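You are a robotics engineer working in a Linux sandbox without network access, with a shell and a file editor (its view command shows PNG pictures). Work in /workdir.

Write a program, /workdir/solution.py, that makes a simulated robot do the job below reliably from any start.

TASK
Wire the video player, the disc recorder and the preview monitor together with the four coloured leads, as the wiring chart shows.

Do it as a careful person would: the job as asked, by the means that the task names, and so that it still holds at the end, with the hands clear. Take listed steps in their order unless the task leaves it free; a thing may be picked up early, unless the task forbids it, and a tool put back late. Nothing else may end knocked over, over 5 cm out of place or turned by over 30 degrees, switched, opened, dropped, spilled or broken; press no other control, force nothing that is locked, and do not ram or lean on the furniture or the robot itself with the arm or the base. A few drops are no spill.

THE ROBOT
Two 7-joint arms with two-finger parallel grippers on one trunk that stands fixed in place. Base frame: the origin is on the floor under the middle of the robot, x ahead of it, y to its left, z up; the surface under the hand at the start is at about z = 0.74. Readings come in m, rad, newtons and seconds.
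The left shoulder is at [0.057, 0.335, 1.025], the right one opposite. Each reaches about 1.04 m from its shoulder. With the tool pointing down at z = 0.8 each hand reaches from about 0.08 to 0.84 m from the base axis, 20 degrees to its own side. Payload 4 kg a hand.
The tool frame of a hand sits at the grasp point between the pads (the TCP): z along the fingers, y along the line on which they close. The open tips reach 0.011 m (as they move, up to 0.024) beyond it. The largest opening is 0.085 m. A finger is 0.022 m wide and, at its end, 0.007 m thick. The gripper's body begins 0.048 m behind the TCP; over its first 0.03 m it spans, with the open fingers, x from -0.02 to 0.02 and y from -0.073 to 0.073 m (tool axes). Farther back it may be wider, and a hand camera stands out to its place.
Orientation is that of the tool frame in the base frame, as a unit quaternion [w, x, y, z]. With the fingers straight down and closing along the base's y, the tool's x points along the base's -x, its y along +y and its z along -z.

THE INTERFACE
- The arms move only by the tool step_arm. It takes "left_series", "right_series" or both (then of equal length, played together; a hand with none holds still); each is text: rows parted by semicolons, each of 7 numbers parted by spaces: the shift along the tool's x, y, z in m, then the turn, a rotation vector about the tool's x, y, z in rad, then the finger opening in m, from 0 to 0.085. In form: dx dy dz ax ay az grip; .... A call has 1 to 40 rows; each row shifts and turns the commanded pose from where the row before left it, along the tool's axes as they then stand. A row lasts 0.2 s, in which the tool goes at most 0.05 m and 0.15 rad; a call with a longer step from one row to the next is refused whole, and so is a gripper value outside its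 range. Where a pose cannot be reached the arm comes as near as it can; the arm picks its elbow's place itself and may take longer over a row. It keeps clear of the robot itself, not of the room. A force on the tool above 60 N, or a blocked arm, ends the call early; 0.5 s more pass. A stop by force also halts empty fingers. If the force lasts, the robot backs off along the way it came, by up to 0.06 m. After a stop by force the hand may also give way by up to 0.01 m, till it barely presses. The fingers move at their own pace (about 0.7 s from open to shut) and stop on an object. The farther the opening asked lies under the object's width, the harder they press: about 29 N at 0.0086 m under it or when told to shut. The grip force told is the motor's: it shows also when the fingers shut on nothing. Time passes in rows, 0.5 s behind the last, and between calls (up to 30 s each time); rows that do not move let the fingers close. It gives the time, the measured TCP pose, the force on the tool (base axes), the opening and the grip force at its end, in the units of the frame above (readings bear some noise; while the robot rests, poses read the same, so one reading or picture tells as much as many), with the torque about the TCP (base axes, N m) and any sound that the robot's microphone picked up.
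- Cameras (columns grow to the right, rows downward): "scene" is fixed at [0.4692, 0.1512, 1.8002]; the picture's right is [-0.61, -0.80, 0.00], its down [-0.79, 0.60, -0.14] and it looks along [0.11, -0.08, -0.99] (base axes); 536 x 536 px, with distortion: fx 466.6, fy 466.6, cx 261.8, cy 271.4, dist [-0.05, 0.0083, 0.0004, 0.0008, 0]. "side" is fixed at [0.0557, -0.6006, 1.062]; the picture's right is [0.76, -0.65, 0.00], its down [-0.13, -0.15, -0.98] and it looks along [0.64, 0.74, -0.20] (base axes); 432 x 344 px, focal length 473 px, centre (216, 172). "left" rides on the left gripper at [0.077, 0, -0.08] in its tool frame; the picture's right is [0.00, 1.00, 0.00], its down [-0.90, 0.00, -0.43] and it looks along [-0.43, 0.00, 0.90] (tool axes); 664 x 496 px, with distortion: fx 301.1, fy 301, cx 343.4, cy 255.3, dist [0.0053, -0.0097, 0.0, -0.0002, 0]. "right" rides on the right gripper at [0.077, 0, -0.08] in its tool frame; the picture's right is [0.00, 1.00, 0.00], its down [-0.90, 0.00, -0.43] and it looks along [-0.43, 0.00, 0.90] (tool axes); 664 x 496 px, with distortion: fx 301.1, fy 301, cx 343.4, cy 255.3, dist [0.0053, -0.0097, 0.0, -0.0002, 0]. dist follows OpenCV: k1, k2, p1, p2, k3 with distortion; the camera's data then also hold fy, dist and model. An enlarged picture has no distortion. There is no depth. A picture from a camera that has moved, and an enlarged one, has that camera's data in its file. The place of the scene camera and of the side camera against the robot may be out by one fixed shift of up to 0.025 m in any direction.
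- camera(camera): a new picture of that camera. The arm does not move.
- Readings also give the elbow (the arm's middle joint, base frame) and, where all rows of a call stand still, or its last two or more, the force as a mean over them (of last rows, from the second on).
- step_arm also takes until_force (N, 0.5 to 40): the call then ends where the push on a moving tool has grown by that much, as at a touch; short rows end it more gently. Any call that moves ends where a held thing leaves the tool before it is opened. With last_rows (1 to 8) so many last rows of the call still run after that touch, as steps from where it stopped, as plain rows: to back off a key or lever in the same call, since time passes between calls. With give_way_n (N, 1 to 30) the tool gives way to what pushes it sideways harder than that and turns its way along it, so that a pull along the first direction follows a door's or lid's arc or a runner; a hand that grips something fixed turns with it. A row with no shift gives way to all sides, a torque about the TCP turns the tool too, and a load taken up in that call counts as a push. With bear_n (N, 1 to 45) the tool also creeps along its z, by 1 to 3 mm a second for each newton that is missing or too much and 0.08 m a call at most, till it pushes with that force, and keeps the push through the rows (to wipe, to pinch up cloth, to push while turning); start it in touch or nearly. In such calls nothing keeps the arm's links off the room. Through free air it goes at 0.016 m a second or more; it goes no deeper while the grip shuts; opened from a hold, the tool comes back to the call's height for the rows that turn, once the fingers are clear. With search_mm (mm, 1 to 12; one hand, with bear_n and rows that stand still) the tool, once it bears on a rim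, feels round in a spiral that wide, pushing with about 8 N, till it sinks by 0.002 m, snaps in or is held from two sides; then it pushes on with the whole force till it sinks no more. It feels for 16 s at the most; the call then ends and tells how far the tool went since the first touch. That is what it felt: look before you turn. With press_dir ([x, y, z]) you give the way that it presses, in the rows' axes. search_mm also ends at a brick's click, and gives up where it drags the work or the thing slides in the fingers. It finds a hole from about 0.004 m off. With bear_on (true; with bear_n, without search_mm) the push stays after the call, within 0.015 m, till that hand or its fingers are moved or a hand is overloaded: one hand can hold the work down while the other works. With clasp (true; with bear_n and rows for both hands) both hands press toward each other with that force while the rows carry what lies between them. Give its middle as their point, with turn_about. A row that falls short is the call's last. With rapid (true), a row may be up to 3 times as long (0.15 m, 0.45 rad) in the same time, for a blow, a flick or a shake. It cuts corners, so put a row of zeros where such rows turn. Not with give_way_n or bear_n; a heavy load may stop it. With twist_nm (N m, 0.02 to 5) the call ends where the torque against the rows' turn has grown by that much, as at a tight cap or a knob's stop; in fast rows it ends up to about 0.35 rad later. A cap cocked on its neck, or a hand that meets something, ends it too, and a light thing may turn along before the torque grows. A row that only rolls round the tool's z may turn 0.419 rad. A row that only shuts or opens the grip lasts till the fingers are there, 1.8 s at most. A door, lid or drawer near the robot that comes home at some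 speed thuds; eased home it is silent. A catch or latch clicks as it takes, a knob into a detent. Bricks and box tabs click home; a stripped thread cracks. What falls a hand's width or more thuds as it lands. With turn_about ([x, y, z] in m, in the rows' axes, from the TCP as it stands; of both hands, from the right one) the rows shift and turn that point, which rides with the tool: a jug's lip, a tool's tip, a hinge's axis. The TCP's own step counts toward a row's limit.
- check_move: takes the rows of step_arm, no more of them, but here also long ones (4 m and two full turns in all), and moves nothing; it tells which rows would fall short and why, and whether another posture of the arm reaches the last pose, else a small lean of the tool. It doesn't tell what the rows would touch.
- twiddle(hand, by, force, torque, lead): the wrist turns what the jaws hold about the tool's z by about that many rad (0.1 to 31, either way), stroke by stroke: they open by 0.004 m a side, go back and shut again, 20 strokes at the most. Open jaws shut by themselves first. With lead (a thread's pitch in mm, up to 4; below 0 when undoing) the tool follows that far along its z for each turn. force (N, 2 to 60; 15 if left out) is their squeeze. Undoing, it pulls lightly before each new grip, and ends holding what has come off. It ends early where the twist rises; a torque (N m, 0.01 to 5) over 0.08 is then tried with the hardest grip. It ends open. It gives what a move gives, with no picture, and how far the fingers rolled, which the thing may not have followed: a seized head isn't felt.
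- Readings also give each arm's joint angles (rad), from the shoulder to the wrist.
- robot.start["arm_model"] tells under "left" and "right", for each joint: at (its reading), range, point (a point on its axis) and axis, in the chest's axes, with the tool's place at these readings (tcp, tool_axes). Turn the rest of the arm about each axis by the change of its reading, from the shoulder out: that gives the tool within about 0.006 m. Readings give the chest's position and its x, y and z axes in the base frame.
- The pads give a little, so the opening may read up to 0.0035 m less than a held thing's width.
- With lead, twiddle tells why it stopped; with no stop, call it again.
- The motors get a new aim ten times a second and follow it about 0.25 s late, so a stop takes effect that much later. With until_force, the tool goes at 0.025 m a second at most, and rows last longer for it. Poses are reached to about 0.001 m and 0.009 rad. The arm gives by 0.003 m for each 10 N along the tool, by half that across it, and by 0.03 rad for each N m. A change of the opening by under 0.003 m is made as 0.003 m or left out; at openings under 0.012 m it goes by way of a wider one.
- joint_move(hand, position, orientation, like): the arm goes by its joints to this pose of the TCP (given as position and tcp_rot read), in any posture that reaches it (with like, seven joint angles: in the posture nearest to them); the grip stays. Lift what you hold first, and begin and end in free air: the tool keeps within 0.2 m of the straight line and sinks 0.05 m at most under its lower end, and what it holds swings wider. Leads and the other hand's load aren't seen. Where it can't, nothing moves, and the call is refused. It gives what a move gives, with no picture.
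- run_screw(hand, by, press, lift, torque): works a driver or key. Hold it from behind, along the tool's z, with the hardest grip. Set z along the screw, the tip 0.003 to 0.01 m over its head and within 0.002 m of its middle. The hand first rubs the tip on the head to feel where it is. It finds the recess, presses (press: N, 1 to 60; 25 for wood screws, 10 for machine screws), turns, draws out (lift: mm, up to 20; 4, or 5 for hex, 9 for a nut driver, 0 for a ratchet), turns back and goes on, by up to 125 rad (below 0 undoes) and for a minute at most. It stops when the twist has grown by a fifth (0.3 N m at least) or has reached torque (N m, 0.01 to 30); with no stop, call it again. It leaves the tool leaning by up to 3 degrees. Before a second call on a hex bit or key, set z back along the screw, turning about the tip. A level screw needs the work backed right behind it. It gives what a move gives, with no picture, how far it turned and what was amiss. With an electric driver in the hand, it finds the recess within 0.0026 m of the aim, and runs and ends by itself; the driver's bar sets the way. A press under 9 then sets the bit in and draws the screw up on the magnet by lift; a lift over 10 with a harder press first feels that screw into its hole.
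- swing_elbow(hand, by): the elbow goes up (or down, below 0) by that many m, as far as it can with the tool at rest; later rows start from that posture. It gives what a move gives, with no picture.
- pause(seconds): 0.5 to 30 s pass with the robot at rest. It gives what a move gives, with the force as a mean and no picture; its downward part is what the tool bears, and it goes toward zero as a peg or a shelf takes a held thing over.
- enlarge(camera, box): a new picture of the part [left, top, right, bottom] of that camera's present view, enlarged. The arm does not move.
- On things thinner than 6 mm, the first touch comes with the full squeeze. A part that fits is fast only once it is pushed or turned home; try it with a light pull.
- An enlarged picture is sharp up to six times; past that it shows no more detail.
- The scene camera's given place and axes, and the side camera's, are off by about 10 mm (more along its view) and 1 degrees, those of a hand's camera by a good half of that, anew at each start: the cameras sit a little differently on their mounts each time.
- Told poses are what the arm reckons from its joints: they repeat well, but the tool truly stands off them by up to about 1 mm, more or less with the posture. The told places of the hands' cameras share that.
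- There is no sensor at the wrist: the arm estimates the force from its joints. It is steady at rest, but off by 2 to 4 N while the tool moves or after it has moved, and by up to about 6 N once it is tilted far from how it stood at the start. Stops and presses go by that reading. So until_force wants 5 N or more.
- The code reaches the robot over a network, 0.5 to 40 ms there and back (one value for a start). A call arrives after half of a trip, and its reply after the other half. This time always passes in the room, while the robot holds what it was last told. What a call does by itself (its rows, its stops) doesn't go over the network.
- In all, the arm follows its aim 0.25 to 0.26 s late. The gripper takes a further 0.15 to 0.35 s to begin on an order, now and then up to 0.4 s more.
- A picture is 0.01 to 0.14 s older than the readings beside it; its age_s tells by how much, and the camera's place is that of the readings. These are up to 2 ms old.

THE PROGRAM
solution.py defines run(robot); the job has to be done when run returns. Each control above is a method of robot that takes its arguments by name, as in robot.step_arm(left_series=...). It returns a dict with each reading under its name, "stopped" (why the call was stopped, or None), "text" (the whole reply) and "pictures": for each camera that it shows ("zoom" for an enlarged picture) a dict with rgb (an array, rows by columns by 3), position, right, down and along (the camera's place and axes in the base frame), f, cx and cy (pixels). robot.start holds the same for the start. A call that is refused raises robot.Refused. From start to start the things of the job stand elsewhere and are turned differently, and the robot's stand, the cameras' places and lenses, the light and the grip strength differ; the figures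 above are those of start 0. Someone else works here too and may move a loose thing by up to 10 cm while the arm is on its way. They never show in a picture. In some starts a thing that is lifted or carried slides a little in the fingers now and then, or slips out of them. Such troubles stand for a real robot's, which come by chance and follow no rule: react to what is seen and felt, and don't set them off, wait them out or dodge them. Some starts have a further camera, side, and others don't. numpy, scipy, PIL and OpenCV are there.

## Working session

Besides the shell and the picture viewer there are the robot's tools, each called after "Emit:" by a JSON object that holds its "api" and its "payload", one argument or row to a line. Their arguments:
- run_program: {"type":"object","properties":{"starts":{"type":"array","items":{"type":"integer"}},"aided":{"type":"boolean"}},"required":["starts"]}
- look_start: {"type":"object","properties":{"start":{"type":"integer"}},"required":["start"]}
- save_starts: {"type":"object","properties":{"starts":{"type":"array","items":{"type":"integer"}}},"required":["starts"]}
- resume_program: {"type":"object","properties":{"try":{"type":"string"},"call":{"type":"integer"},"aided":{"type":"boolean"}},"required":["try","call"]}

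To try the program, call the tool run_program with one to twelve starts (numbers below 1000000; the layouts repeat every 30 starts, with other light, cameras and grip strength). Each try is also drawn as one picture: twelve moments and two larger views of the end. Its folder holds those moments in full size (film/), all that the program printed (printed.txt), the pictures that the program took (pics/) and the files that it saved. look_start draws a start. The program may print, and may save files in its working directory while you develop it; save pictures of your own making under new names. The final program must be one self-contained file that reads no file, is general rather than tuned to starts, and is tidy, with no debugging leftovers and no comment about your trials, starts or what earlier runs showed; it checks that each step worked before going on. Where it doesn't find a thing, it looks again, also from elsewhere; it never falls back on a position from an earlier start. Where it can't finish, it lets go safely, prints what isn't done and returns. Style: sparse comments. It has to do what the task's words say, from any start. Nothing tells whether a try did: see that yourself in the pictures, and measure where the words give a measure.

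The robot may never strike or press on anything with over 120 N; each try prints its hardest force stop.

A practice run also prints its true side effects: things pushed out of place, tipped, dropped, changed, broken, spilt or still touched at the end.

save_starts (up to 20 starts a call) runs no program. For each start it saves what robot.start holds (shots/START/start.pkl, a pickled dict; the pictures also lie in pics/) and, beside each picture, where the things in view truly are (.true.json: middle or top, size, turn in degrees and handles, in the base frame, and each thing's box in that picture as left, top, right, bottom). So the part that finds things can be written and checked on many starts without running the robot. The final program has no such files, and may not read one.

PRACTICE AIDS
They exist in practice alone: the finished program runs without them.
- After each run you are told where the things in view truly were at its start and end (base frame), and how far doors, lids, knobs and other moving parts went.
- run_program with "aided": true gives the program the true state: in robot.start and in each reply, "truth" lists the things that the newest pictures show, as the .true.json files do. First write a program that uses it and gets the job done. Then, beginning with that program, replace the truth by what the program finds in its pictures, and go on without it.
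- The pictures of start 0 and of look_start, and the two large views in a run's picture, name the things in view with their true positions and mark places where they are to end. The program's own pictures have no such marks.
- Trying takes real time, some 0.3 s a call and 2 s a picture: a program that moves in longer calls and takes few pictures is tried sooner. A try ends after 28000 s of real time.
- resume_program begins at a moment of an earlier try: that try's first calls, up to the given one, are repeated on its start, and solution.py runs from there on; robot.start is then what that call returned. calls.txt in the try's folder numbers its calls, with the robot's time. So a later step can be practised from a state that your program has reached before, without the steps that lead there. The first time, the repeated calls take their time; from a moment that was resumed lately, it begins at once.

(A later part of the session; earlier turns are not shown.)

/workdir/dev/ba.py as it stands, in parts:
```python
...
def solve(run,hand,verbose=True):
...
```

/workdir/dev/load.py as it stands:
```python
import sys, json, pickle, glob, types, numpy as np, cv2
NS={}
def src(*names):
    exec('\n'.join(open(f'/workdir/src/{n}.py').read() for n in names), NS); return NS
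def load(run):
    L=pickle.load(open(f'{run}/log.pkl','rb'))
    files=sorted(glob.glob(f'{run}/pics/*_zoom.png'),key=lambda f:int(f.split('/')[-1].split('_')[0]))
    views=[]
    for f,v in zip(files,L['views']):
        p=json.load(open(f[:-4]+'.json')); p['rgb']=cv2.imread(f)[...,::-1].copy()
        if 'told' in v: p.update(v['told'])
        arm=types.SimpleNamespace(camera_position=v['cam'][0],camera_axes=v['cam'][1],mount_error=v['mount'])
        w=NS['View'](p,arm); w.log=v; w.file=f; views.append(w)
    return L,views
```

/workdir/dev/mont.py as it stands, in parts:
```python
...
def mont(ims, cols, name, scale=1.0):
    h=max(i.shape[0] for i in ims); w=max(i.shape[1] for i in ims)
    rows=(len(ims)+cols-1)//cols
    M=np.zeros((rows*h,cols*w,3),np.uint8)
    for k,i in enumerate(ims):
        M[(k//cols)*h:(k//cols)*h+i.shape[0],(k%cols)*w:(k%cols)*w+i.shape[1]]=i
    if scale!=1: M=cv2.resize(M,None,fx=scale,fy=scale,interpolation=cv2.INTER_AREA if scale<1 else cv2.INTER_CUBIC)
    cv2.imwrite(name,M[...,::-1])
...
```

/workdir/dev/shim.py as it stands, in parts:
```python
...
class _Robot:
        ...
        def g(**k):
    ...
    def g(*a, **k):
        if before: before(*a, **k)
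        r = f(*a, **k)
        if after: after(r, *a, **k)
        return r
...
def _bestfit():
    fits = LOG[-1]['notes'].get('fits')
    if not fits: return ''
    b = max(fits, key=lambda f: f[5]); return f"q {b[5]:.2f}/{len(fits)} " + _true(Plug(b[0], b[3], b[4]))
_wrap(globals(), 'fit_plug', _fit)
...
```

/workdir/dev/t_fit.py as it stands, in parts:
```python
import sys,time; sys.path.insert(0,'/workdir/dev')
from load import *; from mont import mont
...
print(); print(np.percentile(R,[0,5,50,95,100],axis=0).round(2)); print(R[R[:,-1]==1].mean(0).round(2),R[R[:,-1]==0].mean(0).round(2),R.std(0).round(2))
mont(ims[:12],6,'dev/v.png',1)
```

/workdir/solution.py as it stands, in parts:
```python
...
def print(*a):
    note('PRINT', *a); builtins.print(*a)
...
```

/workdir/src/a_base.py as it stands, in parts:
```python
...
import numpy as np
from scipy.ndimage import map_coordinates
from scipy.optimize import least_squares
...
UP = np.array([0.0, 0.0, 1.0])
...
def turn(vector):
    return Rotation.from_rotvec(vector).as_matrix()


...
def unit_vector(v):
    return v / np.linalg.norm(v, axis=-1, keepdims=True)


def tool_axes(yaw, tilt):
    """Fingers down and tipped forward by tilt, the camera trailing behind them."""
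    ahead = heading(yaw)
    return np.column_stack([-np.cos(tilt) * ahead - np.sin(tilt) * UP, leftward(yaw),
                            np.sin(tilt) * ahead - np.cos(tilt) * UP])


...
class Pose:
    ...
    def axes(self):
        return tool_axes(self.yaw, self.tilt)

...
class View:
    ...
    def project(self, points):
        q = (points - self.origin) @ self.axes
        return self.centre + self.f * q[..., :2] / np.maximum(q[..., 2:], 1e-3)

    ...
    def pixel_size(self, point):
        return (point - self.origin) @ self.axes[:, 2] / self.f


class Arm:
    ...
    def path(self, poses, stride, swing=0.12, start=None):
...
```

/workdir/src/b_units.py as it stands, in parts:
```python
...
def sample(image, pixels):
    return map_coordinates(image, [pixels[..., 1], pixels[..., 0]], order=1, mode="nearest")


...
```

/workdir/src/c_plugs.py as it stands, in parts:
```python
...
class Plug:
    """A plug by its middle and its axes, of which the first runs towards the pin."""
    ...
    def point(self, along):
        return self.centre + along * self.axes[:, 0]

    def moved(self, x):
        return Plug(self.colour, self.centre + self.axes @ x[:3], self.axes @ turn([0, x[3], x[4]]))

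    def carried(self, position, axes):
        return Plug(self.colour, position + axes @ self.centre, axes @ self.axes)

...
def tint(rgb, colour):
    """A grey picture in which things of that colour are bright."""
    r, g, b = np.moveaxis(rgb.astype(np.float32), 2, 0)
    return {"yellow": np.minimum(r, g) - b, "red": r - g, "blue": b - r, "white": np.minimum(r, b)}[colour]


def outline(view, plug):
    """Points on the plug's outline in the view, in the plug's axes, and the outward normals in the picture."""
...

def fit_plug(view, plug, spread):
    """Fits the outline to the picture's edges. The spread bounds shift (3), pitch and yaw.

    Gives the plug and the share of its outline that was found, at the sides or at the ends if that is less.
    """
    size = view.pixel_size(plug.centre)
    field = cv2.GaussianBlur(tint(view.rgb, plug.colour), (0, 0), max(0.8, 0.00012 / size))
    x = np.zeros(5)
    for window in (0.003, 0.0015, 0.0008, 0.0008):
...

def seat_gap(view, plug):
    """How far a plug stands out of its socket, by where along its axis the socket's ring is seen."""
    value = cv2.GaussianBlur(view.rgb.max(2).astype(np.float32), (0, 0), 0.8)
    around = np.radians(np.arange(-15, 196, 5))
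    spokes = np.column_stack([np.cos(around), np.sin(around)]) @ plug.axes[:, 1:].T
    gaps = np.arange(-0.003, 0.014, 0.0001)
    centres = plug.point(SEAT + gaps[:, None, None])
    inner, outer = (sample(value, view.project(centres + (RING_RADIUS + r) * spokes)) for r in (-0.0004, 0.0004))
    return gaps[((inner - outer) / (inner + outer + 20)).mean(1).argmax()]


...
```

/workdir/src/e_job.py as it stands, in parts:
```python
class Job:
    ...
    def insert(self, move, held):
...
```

View /workdir/runs/011_start15/film.png

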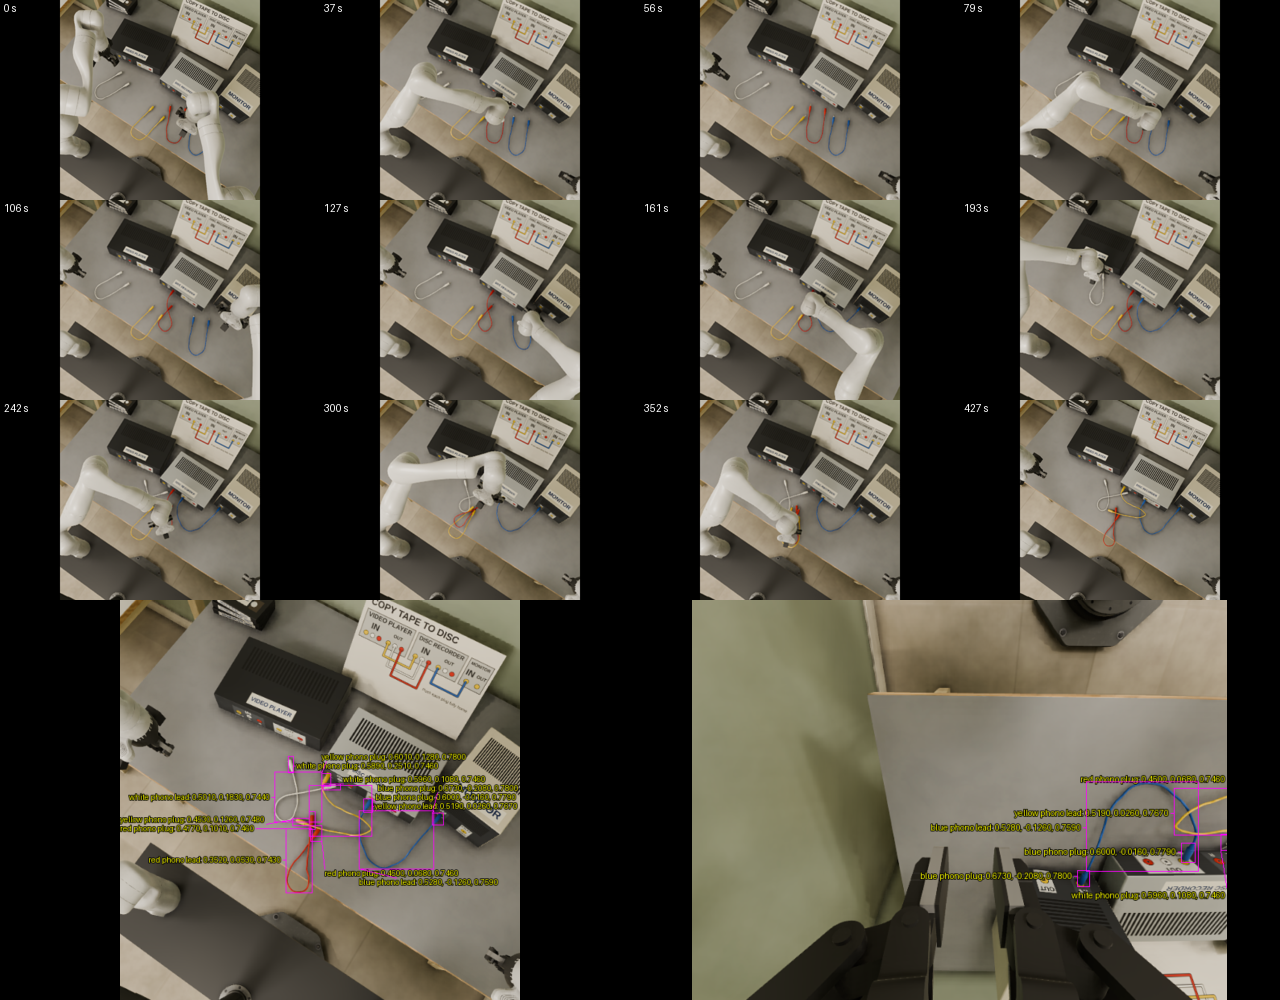

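```bash
cd /workdir && cat > dev/show.py <<'E'
# usage: show.py run cols scale sel [crop]   sel: tag or call numbers
import sys; sys.path.insert(0,'/workdir/dev')
from load import *; from mont import mont
N=src('a_base','b_units','c_plugs'); globals().update({k:v for k,v in N.items() if not k.startswith('__')})
ims=[]
for run in sys.argv[1].split(','):
  L,V=load('runs/'+run); sel=sys.argv[4].split(',')
  for v in V:
    if v.log['tag'] in sel or str(v.log['call']) in sel:
        im=v.rgb.copy(); fits=v.log['notes'].get('fits'); txt=f"{v.log['call']} {v.log['tag']}"
        if fits and 'raw' not in sel:
            b=max(fits,key=lambda f:f[5]); f=Plug(b[0],b[3],b[4]); loc=outline(v,f)[0]; txt+=f' {b[5]:.2f}'
            for x in v.project(f.centre+loc@f.axes.T): cv2.circle(im,tuple(int(a) for a in np.round(x*16)),20,(0,255,0),-1,cv2.LINE_AA,4)
        if len(sys.argv)>5: im=np.ascontiguousarray(im[:,182:482])
        cv2.putText(im,txt,(5,25),0,0.8,(255,0,255),2); ims.append(im)
mont(ims[:24],int(sys.argv[2]),'dev/v.png',float(sys.argv[3]))
E
python dev/show.py 011_start15 6 1 67,70,102,105,129,132,163,166,190,193,79,142 crop; cp dev/v.png dev/w.png;  python dev/show.py 011_start15 3 0.8 82,227,243,121,182,365
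```

```text
(no output)
```

View /workdir/dev/w.png

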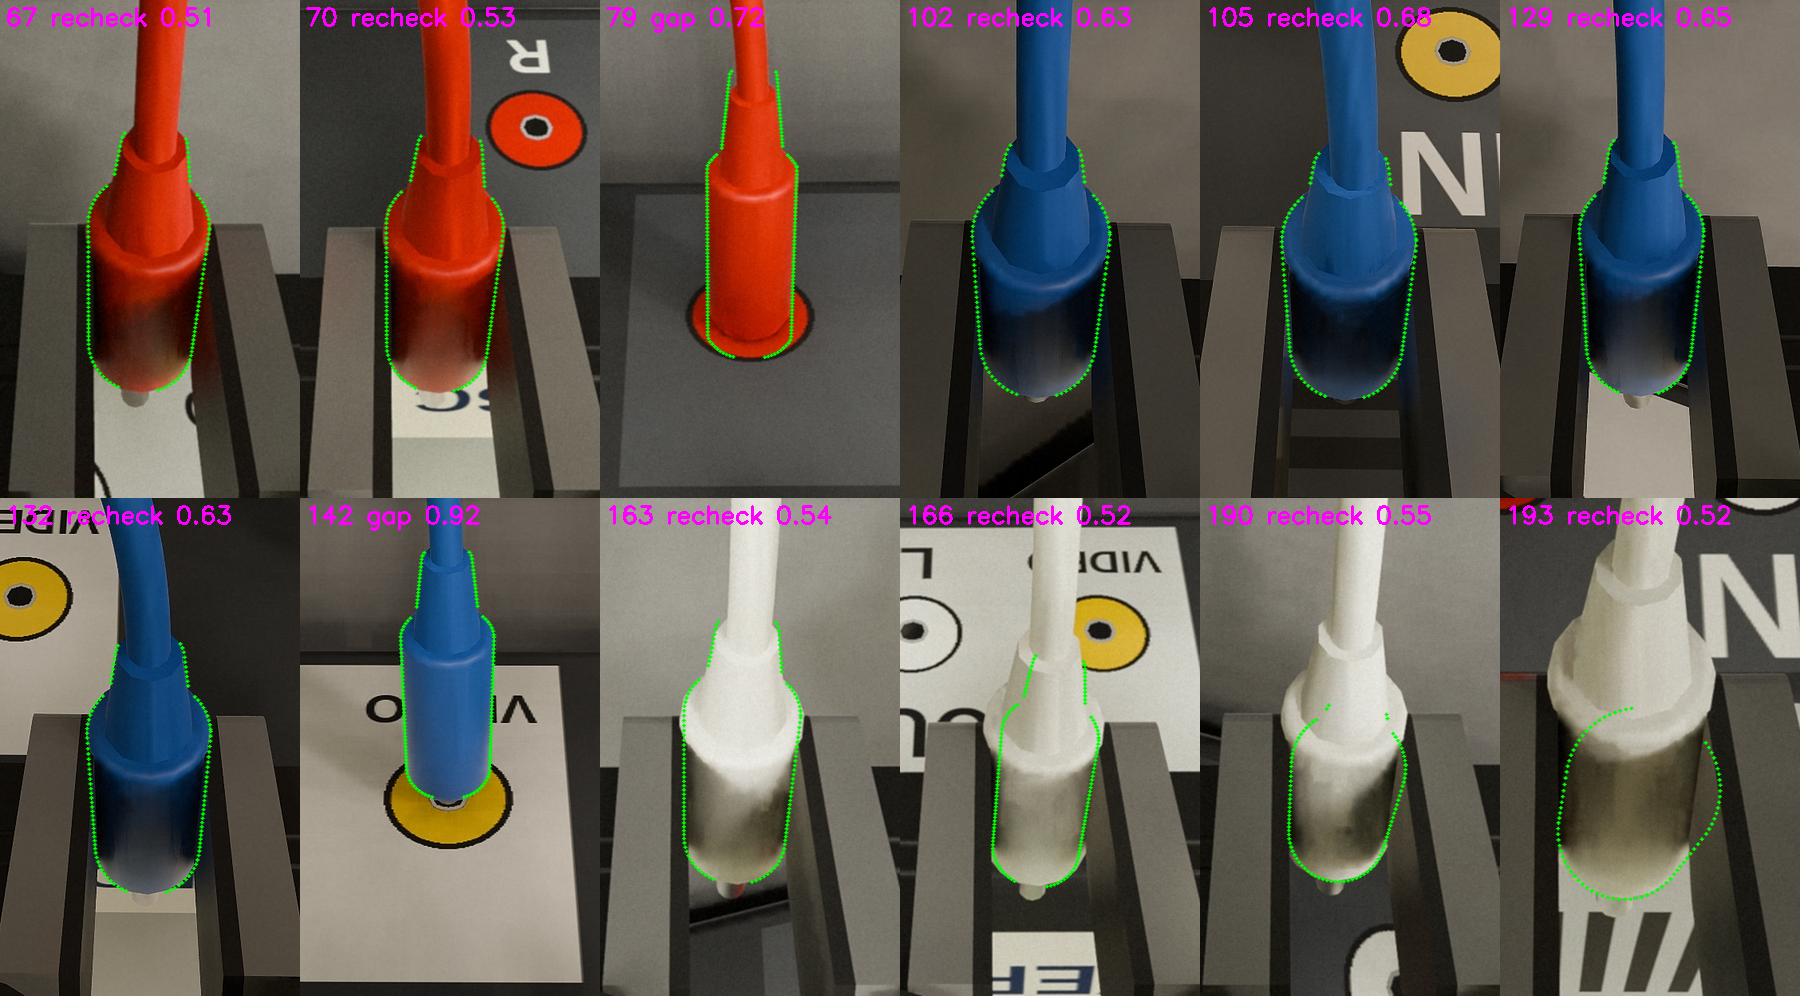

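View /workdir/dev/v.png

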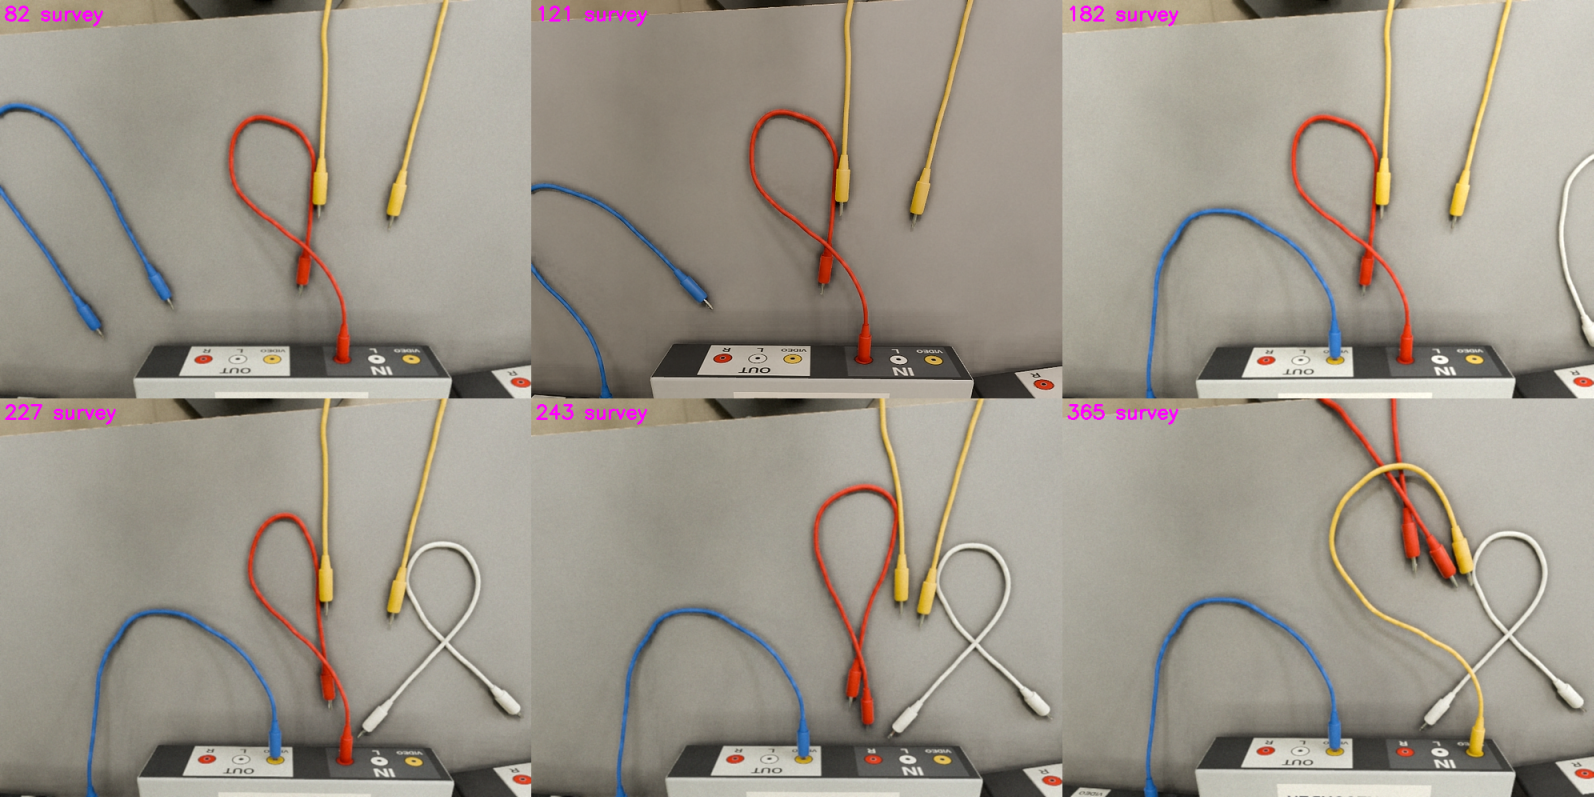

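```bash
cd /workdir && sed -n '125,145p' runs/011_start15/calls.txt | cut -c1-160; cat > dev/x_push.py <<'E'
import numpy as np
from scipy.spatial.transform import Rotation as Ro
np.set_printoptions(suppress=True,precision=1,linewidth=200)
def run(robot):
    side='right'; T0=np.radians(24.5); st=dict(robot.start)
    def pose(r):
        w,x,y,z=r[side+'_tcp_rot']; return np.array(r[side+'_position']),Ro.from_quat([x,y,z,w]).as_matrix()
    def step(s,**k): return robot.step_arm(**{side+'_series':s},**k)
    p0,R0=pose(st); h=np.array([R0[1,1],-R0[0,1],0]); F=np.array([h,[-h[1],h[0],0],[0,0,1]])
    tip=np.array([-0.0005,0,0.0227])+0.027*np.array([-np.cos(np.radians(22)),0,np.sin(np.radians(22))])
    tilt=lambda R: np.degrees(np.arctan2(R[:,2]@h,-R[2,2]))
    t0=p0+R0@tip; print('tilt',tilt(R0))
    cur=24.5
    for want,dz in TRIALS:
        d=np.radians(want-cur); cur=want; t=np.radians(cur)
        fw=np.array([-np.cos(t),0,np.sin(t)]); up=np.array([-np.sin(t),0,-np.cos(t)])
        r=step(f'0 0 0 0 {-d} 0 0',turn_about=list(tip))
        r=step('%f %f %f 0 0 0 0'%tuple(up*dz+fw*0.004))
        print('TRIAL',want,dz,'tilt',round(tilt(pose(r)[1]),1)); n=0
        for i in range(16):
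            r=step('%f %f %f 0 0 0 0'%tuple(fw*0.0015)); n+=1
            p,R=pose(r); f=F@r[side+'_ft_force']
            print(f'{4+1.5*n-5.8:5.1f}',F@(p+R@tip-t0)*1e3-[5.8,0,0],round(tilt(R),1),f,(F@r[side+'_ft_torque']*100).round(0),'SNAP' if 'snap' in r['text'] else '')
            if 'snap' in r['text'] or f[0]<-24: break
        r=step(';'.join(['%f %f %f 0 0 0 0'%tuple(-fw*0.0015)]*n)); r=step('%f %f %f 0 0 0 0'%tuple(-up*dz-fw*0.004))
TRIALS=[(22,0),(24.5,0)]
E
cp dev/x_push.py solution.py
```

```text
125 146.6 s step_arm
126 148.1 s step_arm
127 149.4 s step_arm
128 150.3 s step_arm
129 150.3 s enlarge
130 152.7 s step_arm
131 152.7 s enlarge
132 152.7 s enlarge
133 153.9 s step_arm
134 155.0 s step_arm
135 155.9 s step_arm
136 156.8 s step_arm
137 159.3 s step_arm
138 161.2 s step_arm
139 163.2 s step_arm
140 164.3 s step_arm
141 165.8 s step_arm
142 165.8 s enlarge
143 165.9 s check_move
144 168.0 s step_arm
145 168.0 s enlarge
```

Emit:
{"api": "resume_program", "payload": {
  "try": "011_start15",
  "call": 136,
  "aided": true
}}

```text
start 15: the program ran to its end; ended at 188 s after 37 calls; force stops 0; side effects: dub blue lead a is still touched; picture: runs/012_start15/film.png
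truly, at the start (base frame, m): white phono lead middle [0.426, 0.426, 0.743]; white phono plug middle [0.554, 0.417, 0.746], turned -115.0 degrees; white phono plug middle [0.516, 0.335, 0.746], turned -115.0 degrees; yellow phono lead middle [0.346, 0.107, 0.742]; yellow phono plug middle [0.473, 0.127, 0.746], turned -101.0 degrees; yellow phono plug middle [0.455, 0.04, 0.746], turned -101.0 degrees; red phono lead middle [0.438, -0.054, 0.743]; red phono plug middle [0.53, 0.036, 0.746], turned -66.0 degrees; red phono plug middle [0.567, -0.047, 0.746], turned -66.0 degrees; blue phono lead middle [0.45, -0.198, 0.743]; blue phono plug middle [0.547, -0.114, 0.746], turned -70.0 degrees; blue phono plug middle [0.578, -0.198, 0.746], turned -70.0 degrees; video player middle [0.763, 0.389, 0.786], turned -83.0 degrees; disc recorder middle [0.731, 0.014, 0.779], turned -93.0 degrees; preview monitor middle [0.798, -0.275, 0.83], turned -98.0 degrees
truly, at the end (base frame, m): white phono lead middle [0.426, 0.426, 0.743]; white phono plug middle [0.554, 0.417, 0.746], turned -115.0 degrees; white phono plug middle [0.516, 0.335, 0.746], turned -115.0 degrees; yellow phono lead middle [0.347, 0.108, 0.742]; yellow phono plug middle [0.473, 0.127, 0.746], turned -101.0 degrees; yellow phono plug middle [0.458, 0.055, 0.746], turned -95.0 degrees; red phono lead middle [0.473, 0.027, 0.753]; red phono plug middle [0.538, 0.037, 0.746], turned -100.0 degrees; red phono plug middle [0.613, 0.074, 0.78], turned -93.0 degrees; blue phono lead middle [0.527, -0.114, 0.759]; blue phono plug middle [0.59, 0.002, 0.779], turned -94.0 degrees; blue phono plug middle [0.673, -0.208, 0.78], turned -98.0 degrees; disc recorder middle [0.733, 0.014, 0.779], turned -93.0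 degrees; preview monitor middle [0.798, -0.275, 0.83], turned -98.0 degrees; video player middle [0.763, 0.389, 0.786], turned -83.0 degrees; wiring chart middle [1.024, 0.076, 0.873], turned -88.0 degrees
tilt 25.31290831144954
TRIAL 22 0 tilt 22.7
 -0.3 [-0.4 -0.1  0.5] 22.7 [ 1.2 -1.3  0.2] [19. 19. 15.] 
  1.2 [0.5 0.2 0.4] 22.8 [ 0.  -0.2  0.5] [16. 15. 15.] 
  2.7 [1.6 0.1 0.3] 22.6 [-1.6 -0.5  0.6] [13. 19. 11.] 
  4.2 [2.3 0.2 0.3] 22.6 [-3.  -1.1  1.5] [15. 22. 10.] 
  5.7 [2.6 0.2 0.2] 22.5 [-3.7 -1.3  1.6] [14. 27. 10.] 
  7.2 [5.6 0.  0.1] 22.6 [-1.6 -0.5  1.5] [12. 24.  8.] 
  8.7 [6. 0. 0.] 22.5 [-3.1 -1.2  1.8] [12. 29.  4.] 
 10.2 [ 6.5  0.2 -0.1] 22.4 [-5.  -1.6  2.4] [14. 34.  2.] 
 11.7 [ 6.9  0.3 -0. ] 22.3 [-6.7 -2.7  3. ] [ 9. 39. -5.] 
 13.2 [ 7.4  0.2 -0. ] 22.2 [-9.  -3.4  3.4] [ 7. 37. -4.] 
 14.7 [ 7.9  0.2 -0.3] 22.0 [-11.3  -3.7   3.7] [ 5. 37. -9.] 
 16.2 [ 8.   0.4 -0.2] 22.0 [-11.8  -4.    4.1] [ 6. 37. -8.] 
 17.7 [12.4  0.3 -0.6] 22.2 [-7.1 -1.7  1.8] [16. 38.  3.] SNAP
TRIAL 24.5 0 tilt 24.8
 -0.3 [-0.4 -0.5  0.3] 25.0 [ 1.4 -1.8  0.4] [13. 29. 21.] 
  1.2 [0.6 0.2 0.3] 24.8 [ 0.1 -1.2  0.1] [14. 31. 23.] 
  2.7 [1.5 0.2 0.3] 24.8 [-1.5 -1.5  0.3] [10. 29. 24.] 
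  4.2 [2.4 0.2 0.3] 24.7 [-3.3 -1.9  0.8] [13. 28. 21.] 
  5.7 [2.8 0.3 0.3] 24.7 [-4.  -2.1  0.7] [13. 32. 19.] 
  7.2 [5.4 0.2 0.3] 24.8 [-1.9 -1.4  0.1] [15. 26. 23.] 
  8.7 [6.  0.2 0.2] 24.7 [-4.1 -2.2  0.3] [11. 28. 18.] 
 10.2 [6.5 0.2 0.3] 24.6 [-6.  -2.3  1.2] [ 5. 25. 16.] 
 11.7 [6.8 0.2 0.3] 24.5 [-8.  -3.6  2.1] [ 5. 30. 13.] 
 13.2 [7.3 0.2 0.2] 24.4 [-10.7  -4.4   2.9] [ 0. 30.  8.] 
 14.7 [7.6 0.3 0.3] 24.7 [-11.2  -3.4   2.9] [-3. 36.  5.] 
 16.2 [7.6 0.4 0.3] 24.5 [-15.4  -5.1   4.1] [-7. 39.  3.] 
 17.7 [7.7 0.4 0.2] 24.4 [-17.3  -6.7   5.2] [-11.  42.   2.] 
 19.2 [7.7 0.4 0.1] 24.2 [-19.4  -7.2   5.8] [-13.  44.   2.] 
 20.7 [ 7.8  0.5 -0. ] 24.0 [-20.6  -7.1   5.2] [-9. 52.  1.] 
 22.2 [10.2  0.9 -0.2] 24.0 [-18.6  -5.8   4.7] [-12.  56.   5.]
```

```bash
cd /workdir && cat > dev/x_push.py <<'E'
import numpy as np
from scipy.spatial.transform import Rotation as Ro
np.set_printoptions(suppress=True,precision=1,linewidth=200)
def run(robot):
    side='right'; st=dict(robot.start)
    def pose(r):
        w,x,y,z=r[side+'_tcp_rot']; return np.array(r[side+'_position']),Ro.from_quat([x,y,z,w]).as_matrix()
    def step(s,**k): return robot.step_arm(**{side+'_series':s},**k)
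    def sh(v,g=0): return '%f %f %f 0 0 0 %f'%(*v,g)
    p0,R0=pose(st); h=np.array([R0[1,1],-R0[0,1],0]); F=np.array([h,[-h[1],h[0],0],[0,0,1]])
    tip=np.array([-0.0005,0,0.0227])+0.027*np.array([-np.cos(np.radians(22)),0,np.sin(np.radians(22))])
    tilt=lambda R: np.degrees(np.arctan2(R[:,2]@h,-R[2,2]))
    t0=p0+R0@tip; cur=24.5
    def show(r,tag):
        p,R=pose(r); f=F@r[side+'_ft_force']
        print(tag,F@(p+R@tip-t0)*1e3-[5.8,0,0],round(tilt(R),1),f,'SNAP' if 'snap' in r['text'] else ''); return f
    for want,mode in TRIALS:
        d=np.radians(want-cur); cur=want; t=np.radians(cur)
        fw=np.array([-np.cos(t),0,np.sin(t)]); up=np.array([-np.sin(t),0,-np.cos(t)]); T=np.array([fw,[0,1,0],up]).T
        r=step(f'0 0 0 0 {-d} 0 0',turn_about=list(tip))
        r=step(sh(fw*0.004)); f0=F@r[side+'_ft_force']
        print('TRIAL',want,mode); tot=np.array([0.004+0.012,0,0])
        r=step(';'.join([sh(fw*0.002)]*6)); f=show(r,'in')
        if mode=='regrip':
            r=step(sh(-fw*0.003)); tot[0]-=0.003
            step(sh([0,0,0],0.017)); r=step(sh([0,0,0],0)); f=show(r,'regrip')
        for i in range(10):
            v=np.array([0.002,0,0])
            if mode=='null': v[1:]=0.0004*(f-f0)[1:]
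            r=step(sh(T@v)); tot+=v; f=show(r,f'{tot*1e3}')
            if 'snap' in r['text'] or f[0]<-17: break
            if mode=='wiggle' and f[0]<-11:
                a=0.025
                r=step(';'.join(f'0 0 0 0 {s*a} 0 0' for s in (1,1,-1,-1,-1,-1,1,1)),turn_about=list(tip-0.007*fw)); f=show(r,'wig')
                if 'snap' in r['text']: break
        r=step(';'.join([sh(-T@tot/12)]*12))
TRIALS=[(24.5,'null'),(24.5,'wiggle'),(21.5,'null'),(19,'null'),(19,'wiggle'),(24.5,'regrip')]
E
cp dev/x_push.py solution.py
```

```text
(no output)
```

Emit:
{"api": "resume_program", "payload": {
  "try": "011_start15",
  "call": 136
}}

```text
start 15: the program ran to its end; ended at 230 s after 68 calls; force stops 0; side effects: none; picture: runs/013_start15/film.png
truly, at the start (base frame, m): white phono lead middle [0.426, 0.426, 0.743]; white phono plug middle [0.554, 0.417, 0.746], turned -115.0 degrees; white phono plug middle [0.516, 0.335, 0.746], turned -115.0 degrees; yellow phono lead middle [0.346, 0.107, 0.742]; yellow phono plug middle [0.473, 0.127, 0.746], turned -101.0 degrees; yellow phono plug middle [0.455, 0.04, 0.746], turned -101.0 degrees; red phono lead middle [0.438, -0.054, 0.743]; red phono plug middle [0.53, 0.036, 0.746], turned -66.0 degrees; red phono plug middle [0.567, -0.047, 0.746], turned -66.0 degrees; blue phono lead middle [0.45, -0.198, 0.743]; blue phono plug middle [0.547, -0.114, 0.746], turned -70.0 degrees; blue phono plug middle [0.578, -0.198, 0.746], turned -70.0 degrees; video player middle [0.763, 0.389, 0.786], turned -83.0 degrees; disc recorder middle [0.731, 0.014, 0.779], turned -93.0 degrees; preview monitor middle [0.798, -0.275, 0.83], turned -98.0 degrees
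truly, at the end (base frame, m): white phono lead middle [0.426, 0.426, 0.743]; white phono plug middle [0.554, 0.417, 0.746], turned -115.0 degrees; white phono plug middle [0.516, 0.335, 0.746], turned -115.0 degrees; yellow phono lead middle [0.347, 0.108, 0.742]; yellow phono plug middle [0.473, 0.127, 0.746], turned -101.0 degrees; yellow phono plug middle [0.458, 0.055, 0.746], turned -95.0 degrees; red phono lead middle [0.472, 0.027, 0.752]; red phono plug middle [0.538, 0.037, 0.746], turned -100.0 degrees; red phono plug middle [0.612, 0.073, 0.78], turned -93.0 degrees; blue phono lead middle [0.53, -0.132, 0.751]; blue phono plug middle [0.592, 0.012, 0.746], turned -52.0 degrees; blue phono plug middle [0.673, -0.208, 0.78], turned -98.0 degrees; disc recorder middle [0.732, 0.014, 0.779], turned -93.0 degrees; preview monitor middle [0.798, -0.275, 0.83], turned -98.0 degrees; video player middle [0.763, 0.389, 0.786], turned -83.0 degrees; wiring chart middle [1.024, 0.076, 0.873], turned -88.0 degrees
.3 0.2] 24.5 [-9.8 -2.9  2. ] 
[22.  -1.5  1.6] [7.8 0.3 0.2] 24.3 [-11.6  -3.6   1.9] 
[24.  -2.4  2.1] [8.2 0.2 0.2] 24.2 [-13.4  -2.3   1.6] 
[26.  -2.9  2.4] [12.2  0.2  0.2] 24.3 [-10.3  -0.6   1.1] SNAP
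TRIAL 24.5 wiggle
in [6.  0.4 0.7] 25.0 [-3.3 -2.6  1.7] 
[18.  0.  0.] [6.4 0.4 0.6] 24.8 [-5.2 -3.   2.4] 
[20.  0.  0.] [7.2 0.5 0.6] 24.7 [-9.2 -5.4  3.5] 
[22.  0.  0.] [7.4 0.5 0.5] 24.5 [-11.9  -7.1   4.5] 
wig [8.  0.5 0.6] 24.6 [-10.1  -4.1   5.2] 
[24.  0.  0.] [7.9 0.6 0.4] 24.3 [-14.3  -5.8   5.8] 
wig [8.7 0.4 0.6] 24.2 [-13.4  -5.    5. ] 
[26.  0.  0.] [8.8 0.5 0.5] 24.1 [-16.2  -5.8   5.3] 
wig [12.8  0.7  1.1] 24.5 [-9.6 -4.2  4.5] SNAP
TRIAL 21.5 null
in [6.4 0.4 0.8] 22.1 [-2.9 -2.5  1.9] 
[18.  -0.2  0.6] [7.  0.4 0.7] 22.0 [-5.2 -3.2  2.7] 
[20.  -0.7  1.6] [7.5 0.3 0.5] 21.7 [-7.  -2.8  2.1] 
[22.  -1.   2.3] [7.9 0.3 0.4] 21.5 [-8.7 -2.7  1.3] 
[24.  -1.3  2.7] [8.4 0.4 0.5] 21.3 [-10.4  -2.8   1.7] 
[26.  -1.7  3.3] [8.8 0.2 0.4] 21.1 [-12.3  -2.9   0.7] 
[28.  -2.   3.4] [13.   0.3  1. ] 21.3 [-8.9 -1.4 -0.3] SNAP
TRIAL 19 null
in [6.4 0.3 0.7] 19.6 [-3.5 -2.2  2.2] 
[18.  -0.4  0.7] [6.4 0.3 0.6] 19.4 [-5.9 -2.3  2. ] 
[20.  -0.7  1.4] [6.5 0.3 0.5] 19.1 [-8.2 -1.5  1.1] 
[22.  -0.8  1.6] [7.3 0.3 0.4] 18.9 [-10.8  -2.9   1.7] 
[24.  -1.4  2.2] [7.3 0.2 0.3] 18.7 [-12.6  -2.4   0.6] 
[26.  -1.9  2.2] [ 8.3  0.4 -0.2] 18.6 [-14.6  -2.9   0.4] 
[28.  -2.5  2.2] [ 9.2  0.4 -0.3] 18.5 [-15.9  -2.4   0.8] 
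[30.  -2.9  2.4] [13.2  0.3 -0.6] 18.7 [-13.1  -1.6   0.5] SNAP
TRIAL 19 wiggle
in [6.9 0.3 0.2] 19.6 [-4.8 -2.6  3.7] 
[18.  0.  0.] [ 7.6  0.4 -0.2] 19.5 [-6.6 -3.4  2.6] 
[20.  0.  0.] [ 8.1  0.4 -0. ] 19.2 [-8.7 -3.8  3.1] 
[22.  0.  0.] [ 8.5  0.5 -0.2] 19.1 [-10.9  -4.3   3. ] 
[24.  0.  0.] [ 9.2  0.4 -0.9] 18.9 [-13.5  -4.7   4.1] 
wig [13.5  0.3 -0.7] 19.5 [-6.3 -1.5  1.5] SNAP
TRIAL 24.5 regrip
in [ 3.7  0.3 -0.2] 24.6 [-8.7 -2.7  3.2] 
regrip [ 5.8 -0.7 -0.1] 25.2 [ 0.3 -0.6  1.4] 
[15.  0.  0.] [ 7.9 -0.3 -0.3] 25.1 [ 0.7 -0.4  1.9] 
[17.  0.  0.] [10.2 -0.5  0.2] 25.2 [ 0.5 -1.2  2. ] 
[19.  0.  0.] [12.4 -0.4  0.3] 25.2 [ 1.3 -1.3  1.6] 
[21.  0.  0.] [13.8 -1.2  0. ] 25.1 [ 1.1 -1.2  1. ] 
[23.  0.  0.] [15.5 -0.8  0.1] 25.1 [ 1.3 -1.2  0.8] 
[25.  0.  0.] [15.6 -0.8  0.1] 25.0 [-2.4 -3.   2. ] 
[27.  0.  0.] [15.6 -0.7  0. ] 24.9 [-4.9 -3.5  2.8] 
[29.  0.  0.] [15.7 -0.7 -0.1] 24.8 [-8.9 -5.3  4.4] 
[31.  0.  0.] [15.6 -0.7 -0.1] 24.5 [-11.6  -5.    4.9] 
[33.  0.  0.] [15.6 -0.7 -0.2] 24.3 [-15.7  -7.2   6.3]
```

```bash
cd /workdir && python - <<'E'
s=open('src/c_plugs.py').read()
a=s.index('def fit_plug('); b=s.index('def seat_gap(')
s=s[:a]+'''def plug_edges(view, plug, window, skip):
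    """For points of the outline: their places on the plug, normals, the strongest edge near each, and its strength."""
    size = view.pixel_size(plug.centre)
    local, normals = outline(view, plug)
    keep = (local[:, 0] < skip[0]) | (local[:, 0] > skip[1])
    local, normals = local[keep], normals[keep]
    steps = np.arange(-window, window, 0.00004) / size
    lines = view.project(plug.centre + local @ plug.axes.T)[:, None] + normals[:, None] * steps[:, None]
    rgb = np.dstack([sample(view.rgb[..., c].astype(np.float32), lines) for c in range(3)])
    rgb = gaussian_filter(rgb, (0.5, max(4, 0.8 * size / 0.00004), 0), order=(0, 1, 0), mode="nearest") * -10
    fall = np.maximum(tint(rgb, plug.colour), 0) + 0.4 * np.linalg.norm(rgb, axis=2)
    best = (fall * (1 - 0.4 * (steps * size / window) ** 2)).argmax(1)
    rows = np.arange(len(lines))
    return local, normals, lines[rows, best], np.clip(fall[rows, best] / max(8, 0.4 * np.median(fall.max(1))), 0, 1)


def fit_plug(view, plug, spread, skip=(1, 1), start=(0, 0, 0, 0, 0)):
    """Fits the outline, but for the stretch to skip, to the picture's edges.

    The spread tells how far shift (3), pitch and yaw may be off. Gives the plug and the share of its outline
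    that was found, at the sides or at the ends if that is less.
    """
    size = view.pixel_size(plug.centre)
    spread = np.r_[spread, 0.00015]
    x = np.r_[start, 0.0]
    for window in (0.003, 0.0015, 0.0008, 0.0008):
        trial = plug.moved(x)
        local, normals, edges, strength = plug_edges(view, trial, window, skip)
        ends = np.abs(normals @ unit_vector(view.project(trial.point(0.01)) - view.project(trial.centre))) > 0.5

        def misses(x):
            trial = plug.moved(x)
            return ((view.project(trial.centre + local @ trial.axes.T) - edges) * normals).sum(1) * size + x[5]

        slopes = np.column_stack([misses(x + step) - misses(x) for step in np.diag(spread) / 100]) * 100
        for _ in range(5):
            miss = misses(x)
            weights = strength * np.where(ends, 1, 0.3) / (1 + (4 * miss / window) ** 2) / 0.0004 ** 2
            x -= spread * np.linalg.solve(slopes.T * weights @ slopes + np.eye(6), slopes.T * weights @ miss + x / spread)
    found = (np.abs(misses(x)) < 0.00035) & (strength > 0.6)
    return plug.moved(x), min(found[side].sum() / max(side.sum(), 1) for side in (ends, ~ends))


'''+s[b:]
open('src/c_plugs.py','w').write(s)
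s=open('src/a_base.py').read().replace("from scipy.ndimage import map_coordinates","from scipy.ndimage import gaussian_filter, map_coordinates"); open('src/a_base.py','w').write(s)
E
cat > dev/t_prof.py <<'E'
import sys,time; sys.path.insert(0,'/workdir/dev')
from load import *; from mont import mont
from scipy.sparse import lil_matrix
N=src('a_base','b_units','c_plugs'); globals().update({k:v for k,v in N.items() if not k.startswith('__')})
items=[]
for run in sorted(glob.glob('runs/010_*'))[:6]:
    L,V=load(run)
    for v in V:
        if 'plug' not in v.log['notes']: continue
        t=v.log['notes']['plug']; p=Plug(t['name'].split()[0],np.array(t['centre']),turn(UP*np.radians(t['yaw']+90)))
        f,q=fit_plug(v,p,[.004,.004,.002,1e-4,.1])
        if q>0.9: items.append((v,f,(1,1),'close'))
items=items[::2]
L,V=load('runs/011_start15'); held=None
for v in V:
    fits=v.log['notes'].get('fits')
    if not fits: continue
    b=max(fits,key=lambda f:f[5]); p=Plug(b[0],b[3].copy(),turn(UP*np.arctan2(b[4][1,0],b[4][0,0])))
    if v.log['tag']=='pick':
        p.centre[2]=0.746; f,q=fit_plug(v,p,[.004,.004,.002,1e-4,.1]); items.append((v,f,(1,1),'pick')); axes=v.tool_axes.T@f.axes; c=v.tool_axes.T@(f.centre+0.07*UP-v.tool_position); first=True
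    if v.log['tag']=='recheck' and first:
        first=False
        f,q=fit_plug(v,Plug(b[0],c,axes).carried(v.tool_position,v.tool_axes),[.003,.003,.001,1e-4,.01],(-0.0125,0.0105)); print(v.log['call'],round(q,2),end='; ')
        if q>0.5: items.append((v,f,(-0.0125,0.0105),'held'))
data=[]
for v,f,skip,k in items:
    loc,n,e,st=plug_edges(v,f,0.0009,skip); data.append(e[st>0.6])
P0=np.array([-27,3.1,4.3,-15,5.3,1,6.1,1,5.3])*1e-3
def prof(P): return ((P[0],P[1]),(P[3],P[2])),((P[3],P[4]),(P[3]+P[5],P[6]),(0.013-P[7],P[6]),(0.013,P[8]))
ar=np.linspace(0,2*np.pi,64,endpoint=False)
def res1(P,x,item,e):
    v,f=item[:2]; g=f.moved(np.array([x[0],x[1],x[2],0,x[3]])); out=[]
    for part in prof(P):
        loc=np.concatenate([np.column_stack([0*ar+s,r*np.cos(ar),r*np.sin(ar)]) for s,r in part]); px=v.project(g.centre+loc@g.axes.T)
        h=px[cv2.convexHull(px.astype(np.float32),returnPoints=False)[:,0]]; d=np.roll(h,-1,0)-h; n=unit_vector(np.column_stack([d[:,1],-d[:,0]]))
        out.append((e@n.T-(h*n).sum(1)).max(1))
    return np.r_[np.min(out,0)*v.pixel_size(f.centre),x[2]*0.2,x[0]*0.01]*1e4
def res(z): return np.concatenate([res1(z[:9],z[9+4*i:13+4*i],items[i],data[i]) for i in range(len(items))]+[(z[:9]-P0)*1e3])
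m=sum(len(d)+2 for d in data)+9; S=lil_matrix((m,9+4*len(items))); S[:,:9]=1; r=0
for i,d in enumerate(data): S[r:r+len(d)+2,9+4*i:13+4*i]=1; r+=len(d)+2
z0=np.r_[P0,np.zeros(4*len(items))]
fit=least_squares(lambda z:res((z-100)*1e-3),z0*1e3+100,jac_sparsity=S,loss='soft_l1',diff_step=1e-4,max_nfev=40); z=(fit.x-100)*1e-3
print(); print((z[:9]*1e3).round(2),np.median(abs(res(z0))),np.median(abs(res(z))))
for k in ('close','pick','held'):
    I=[i for i,it in enumerate(items) if it[3]==k]
    print(k,len(I),np.round([np.median(abs(res1(z[:9],z[9+4*i:13+4*i],items[i],data[i]))) for i in I],1)[:9],np.round([(items[i][1].centre[2]+z[11+4*i])*1e3 for i in I],1)[:12])
E
python dev/t_prof.py
```

```text
67 0.74; 102 0.84; 129 0.83; 163 0.87; 190 0.74; 350 0.9; 
[-27.03   2.92   4.41 -14.72   5.84   0.75   6.18   2.02   5.16] 0.9973550280464156 0.3212158661156511
close 20 [0.4 0.4 0.3 0.4 0.1 0.4 0.2 0.4 0.3] [745.5 744.8 744.6 745.3 741.6 745.1 746.3 745.  746.7 746.9 745.  745. ]
pick 6 [0.3 0.2 0.3 0.3 0.4 0.3] [745.5 745.6 745.2 746.8 746.6 746. ]
held 6 [0.3 0.3 0.3 0.4 0.3 0.4] [775.4 775.3 775.2 776.4 774.7 775.5]
```

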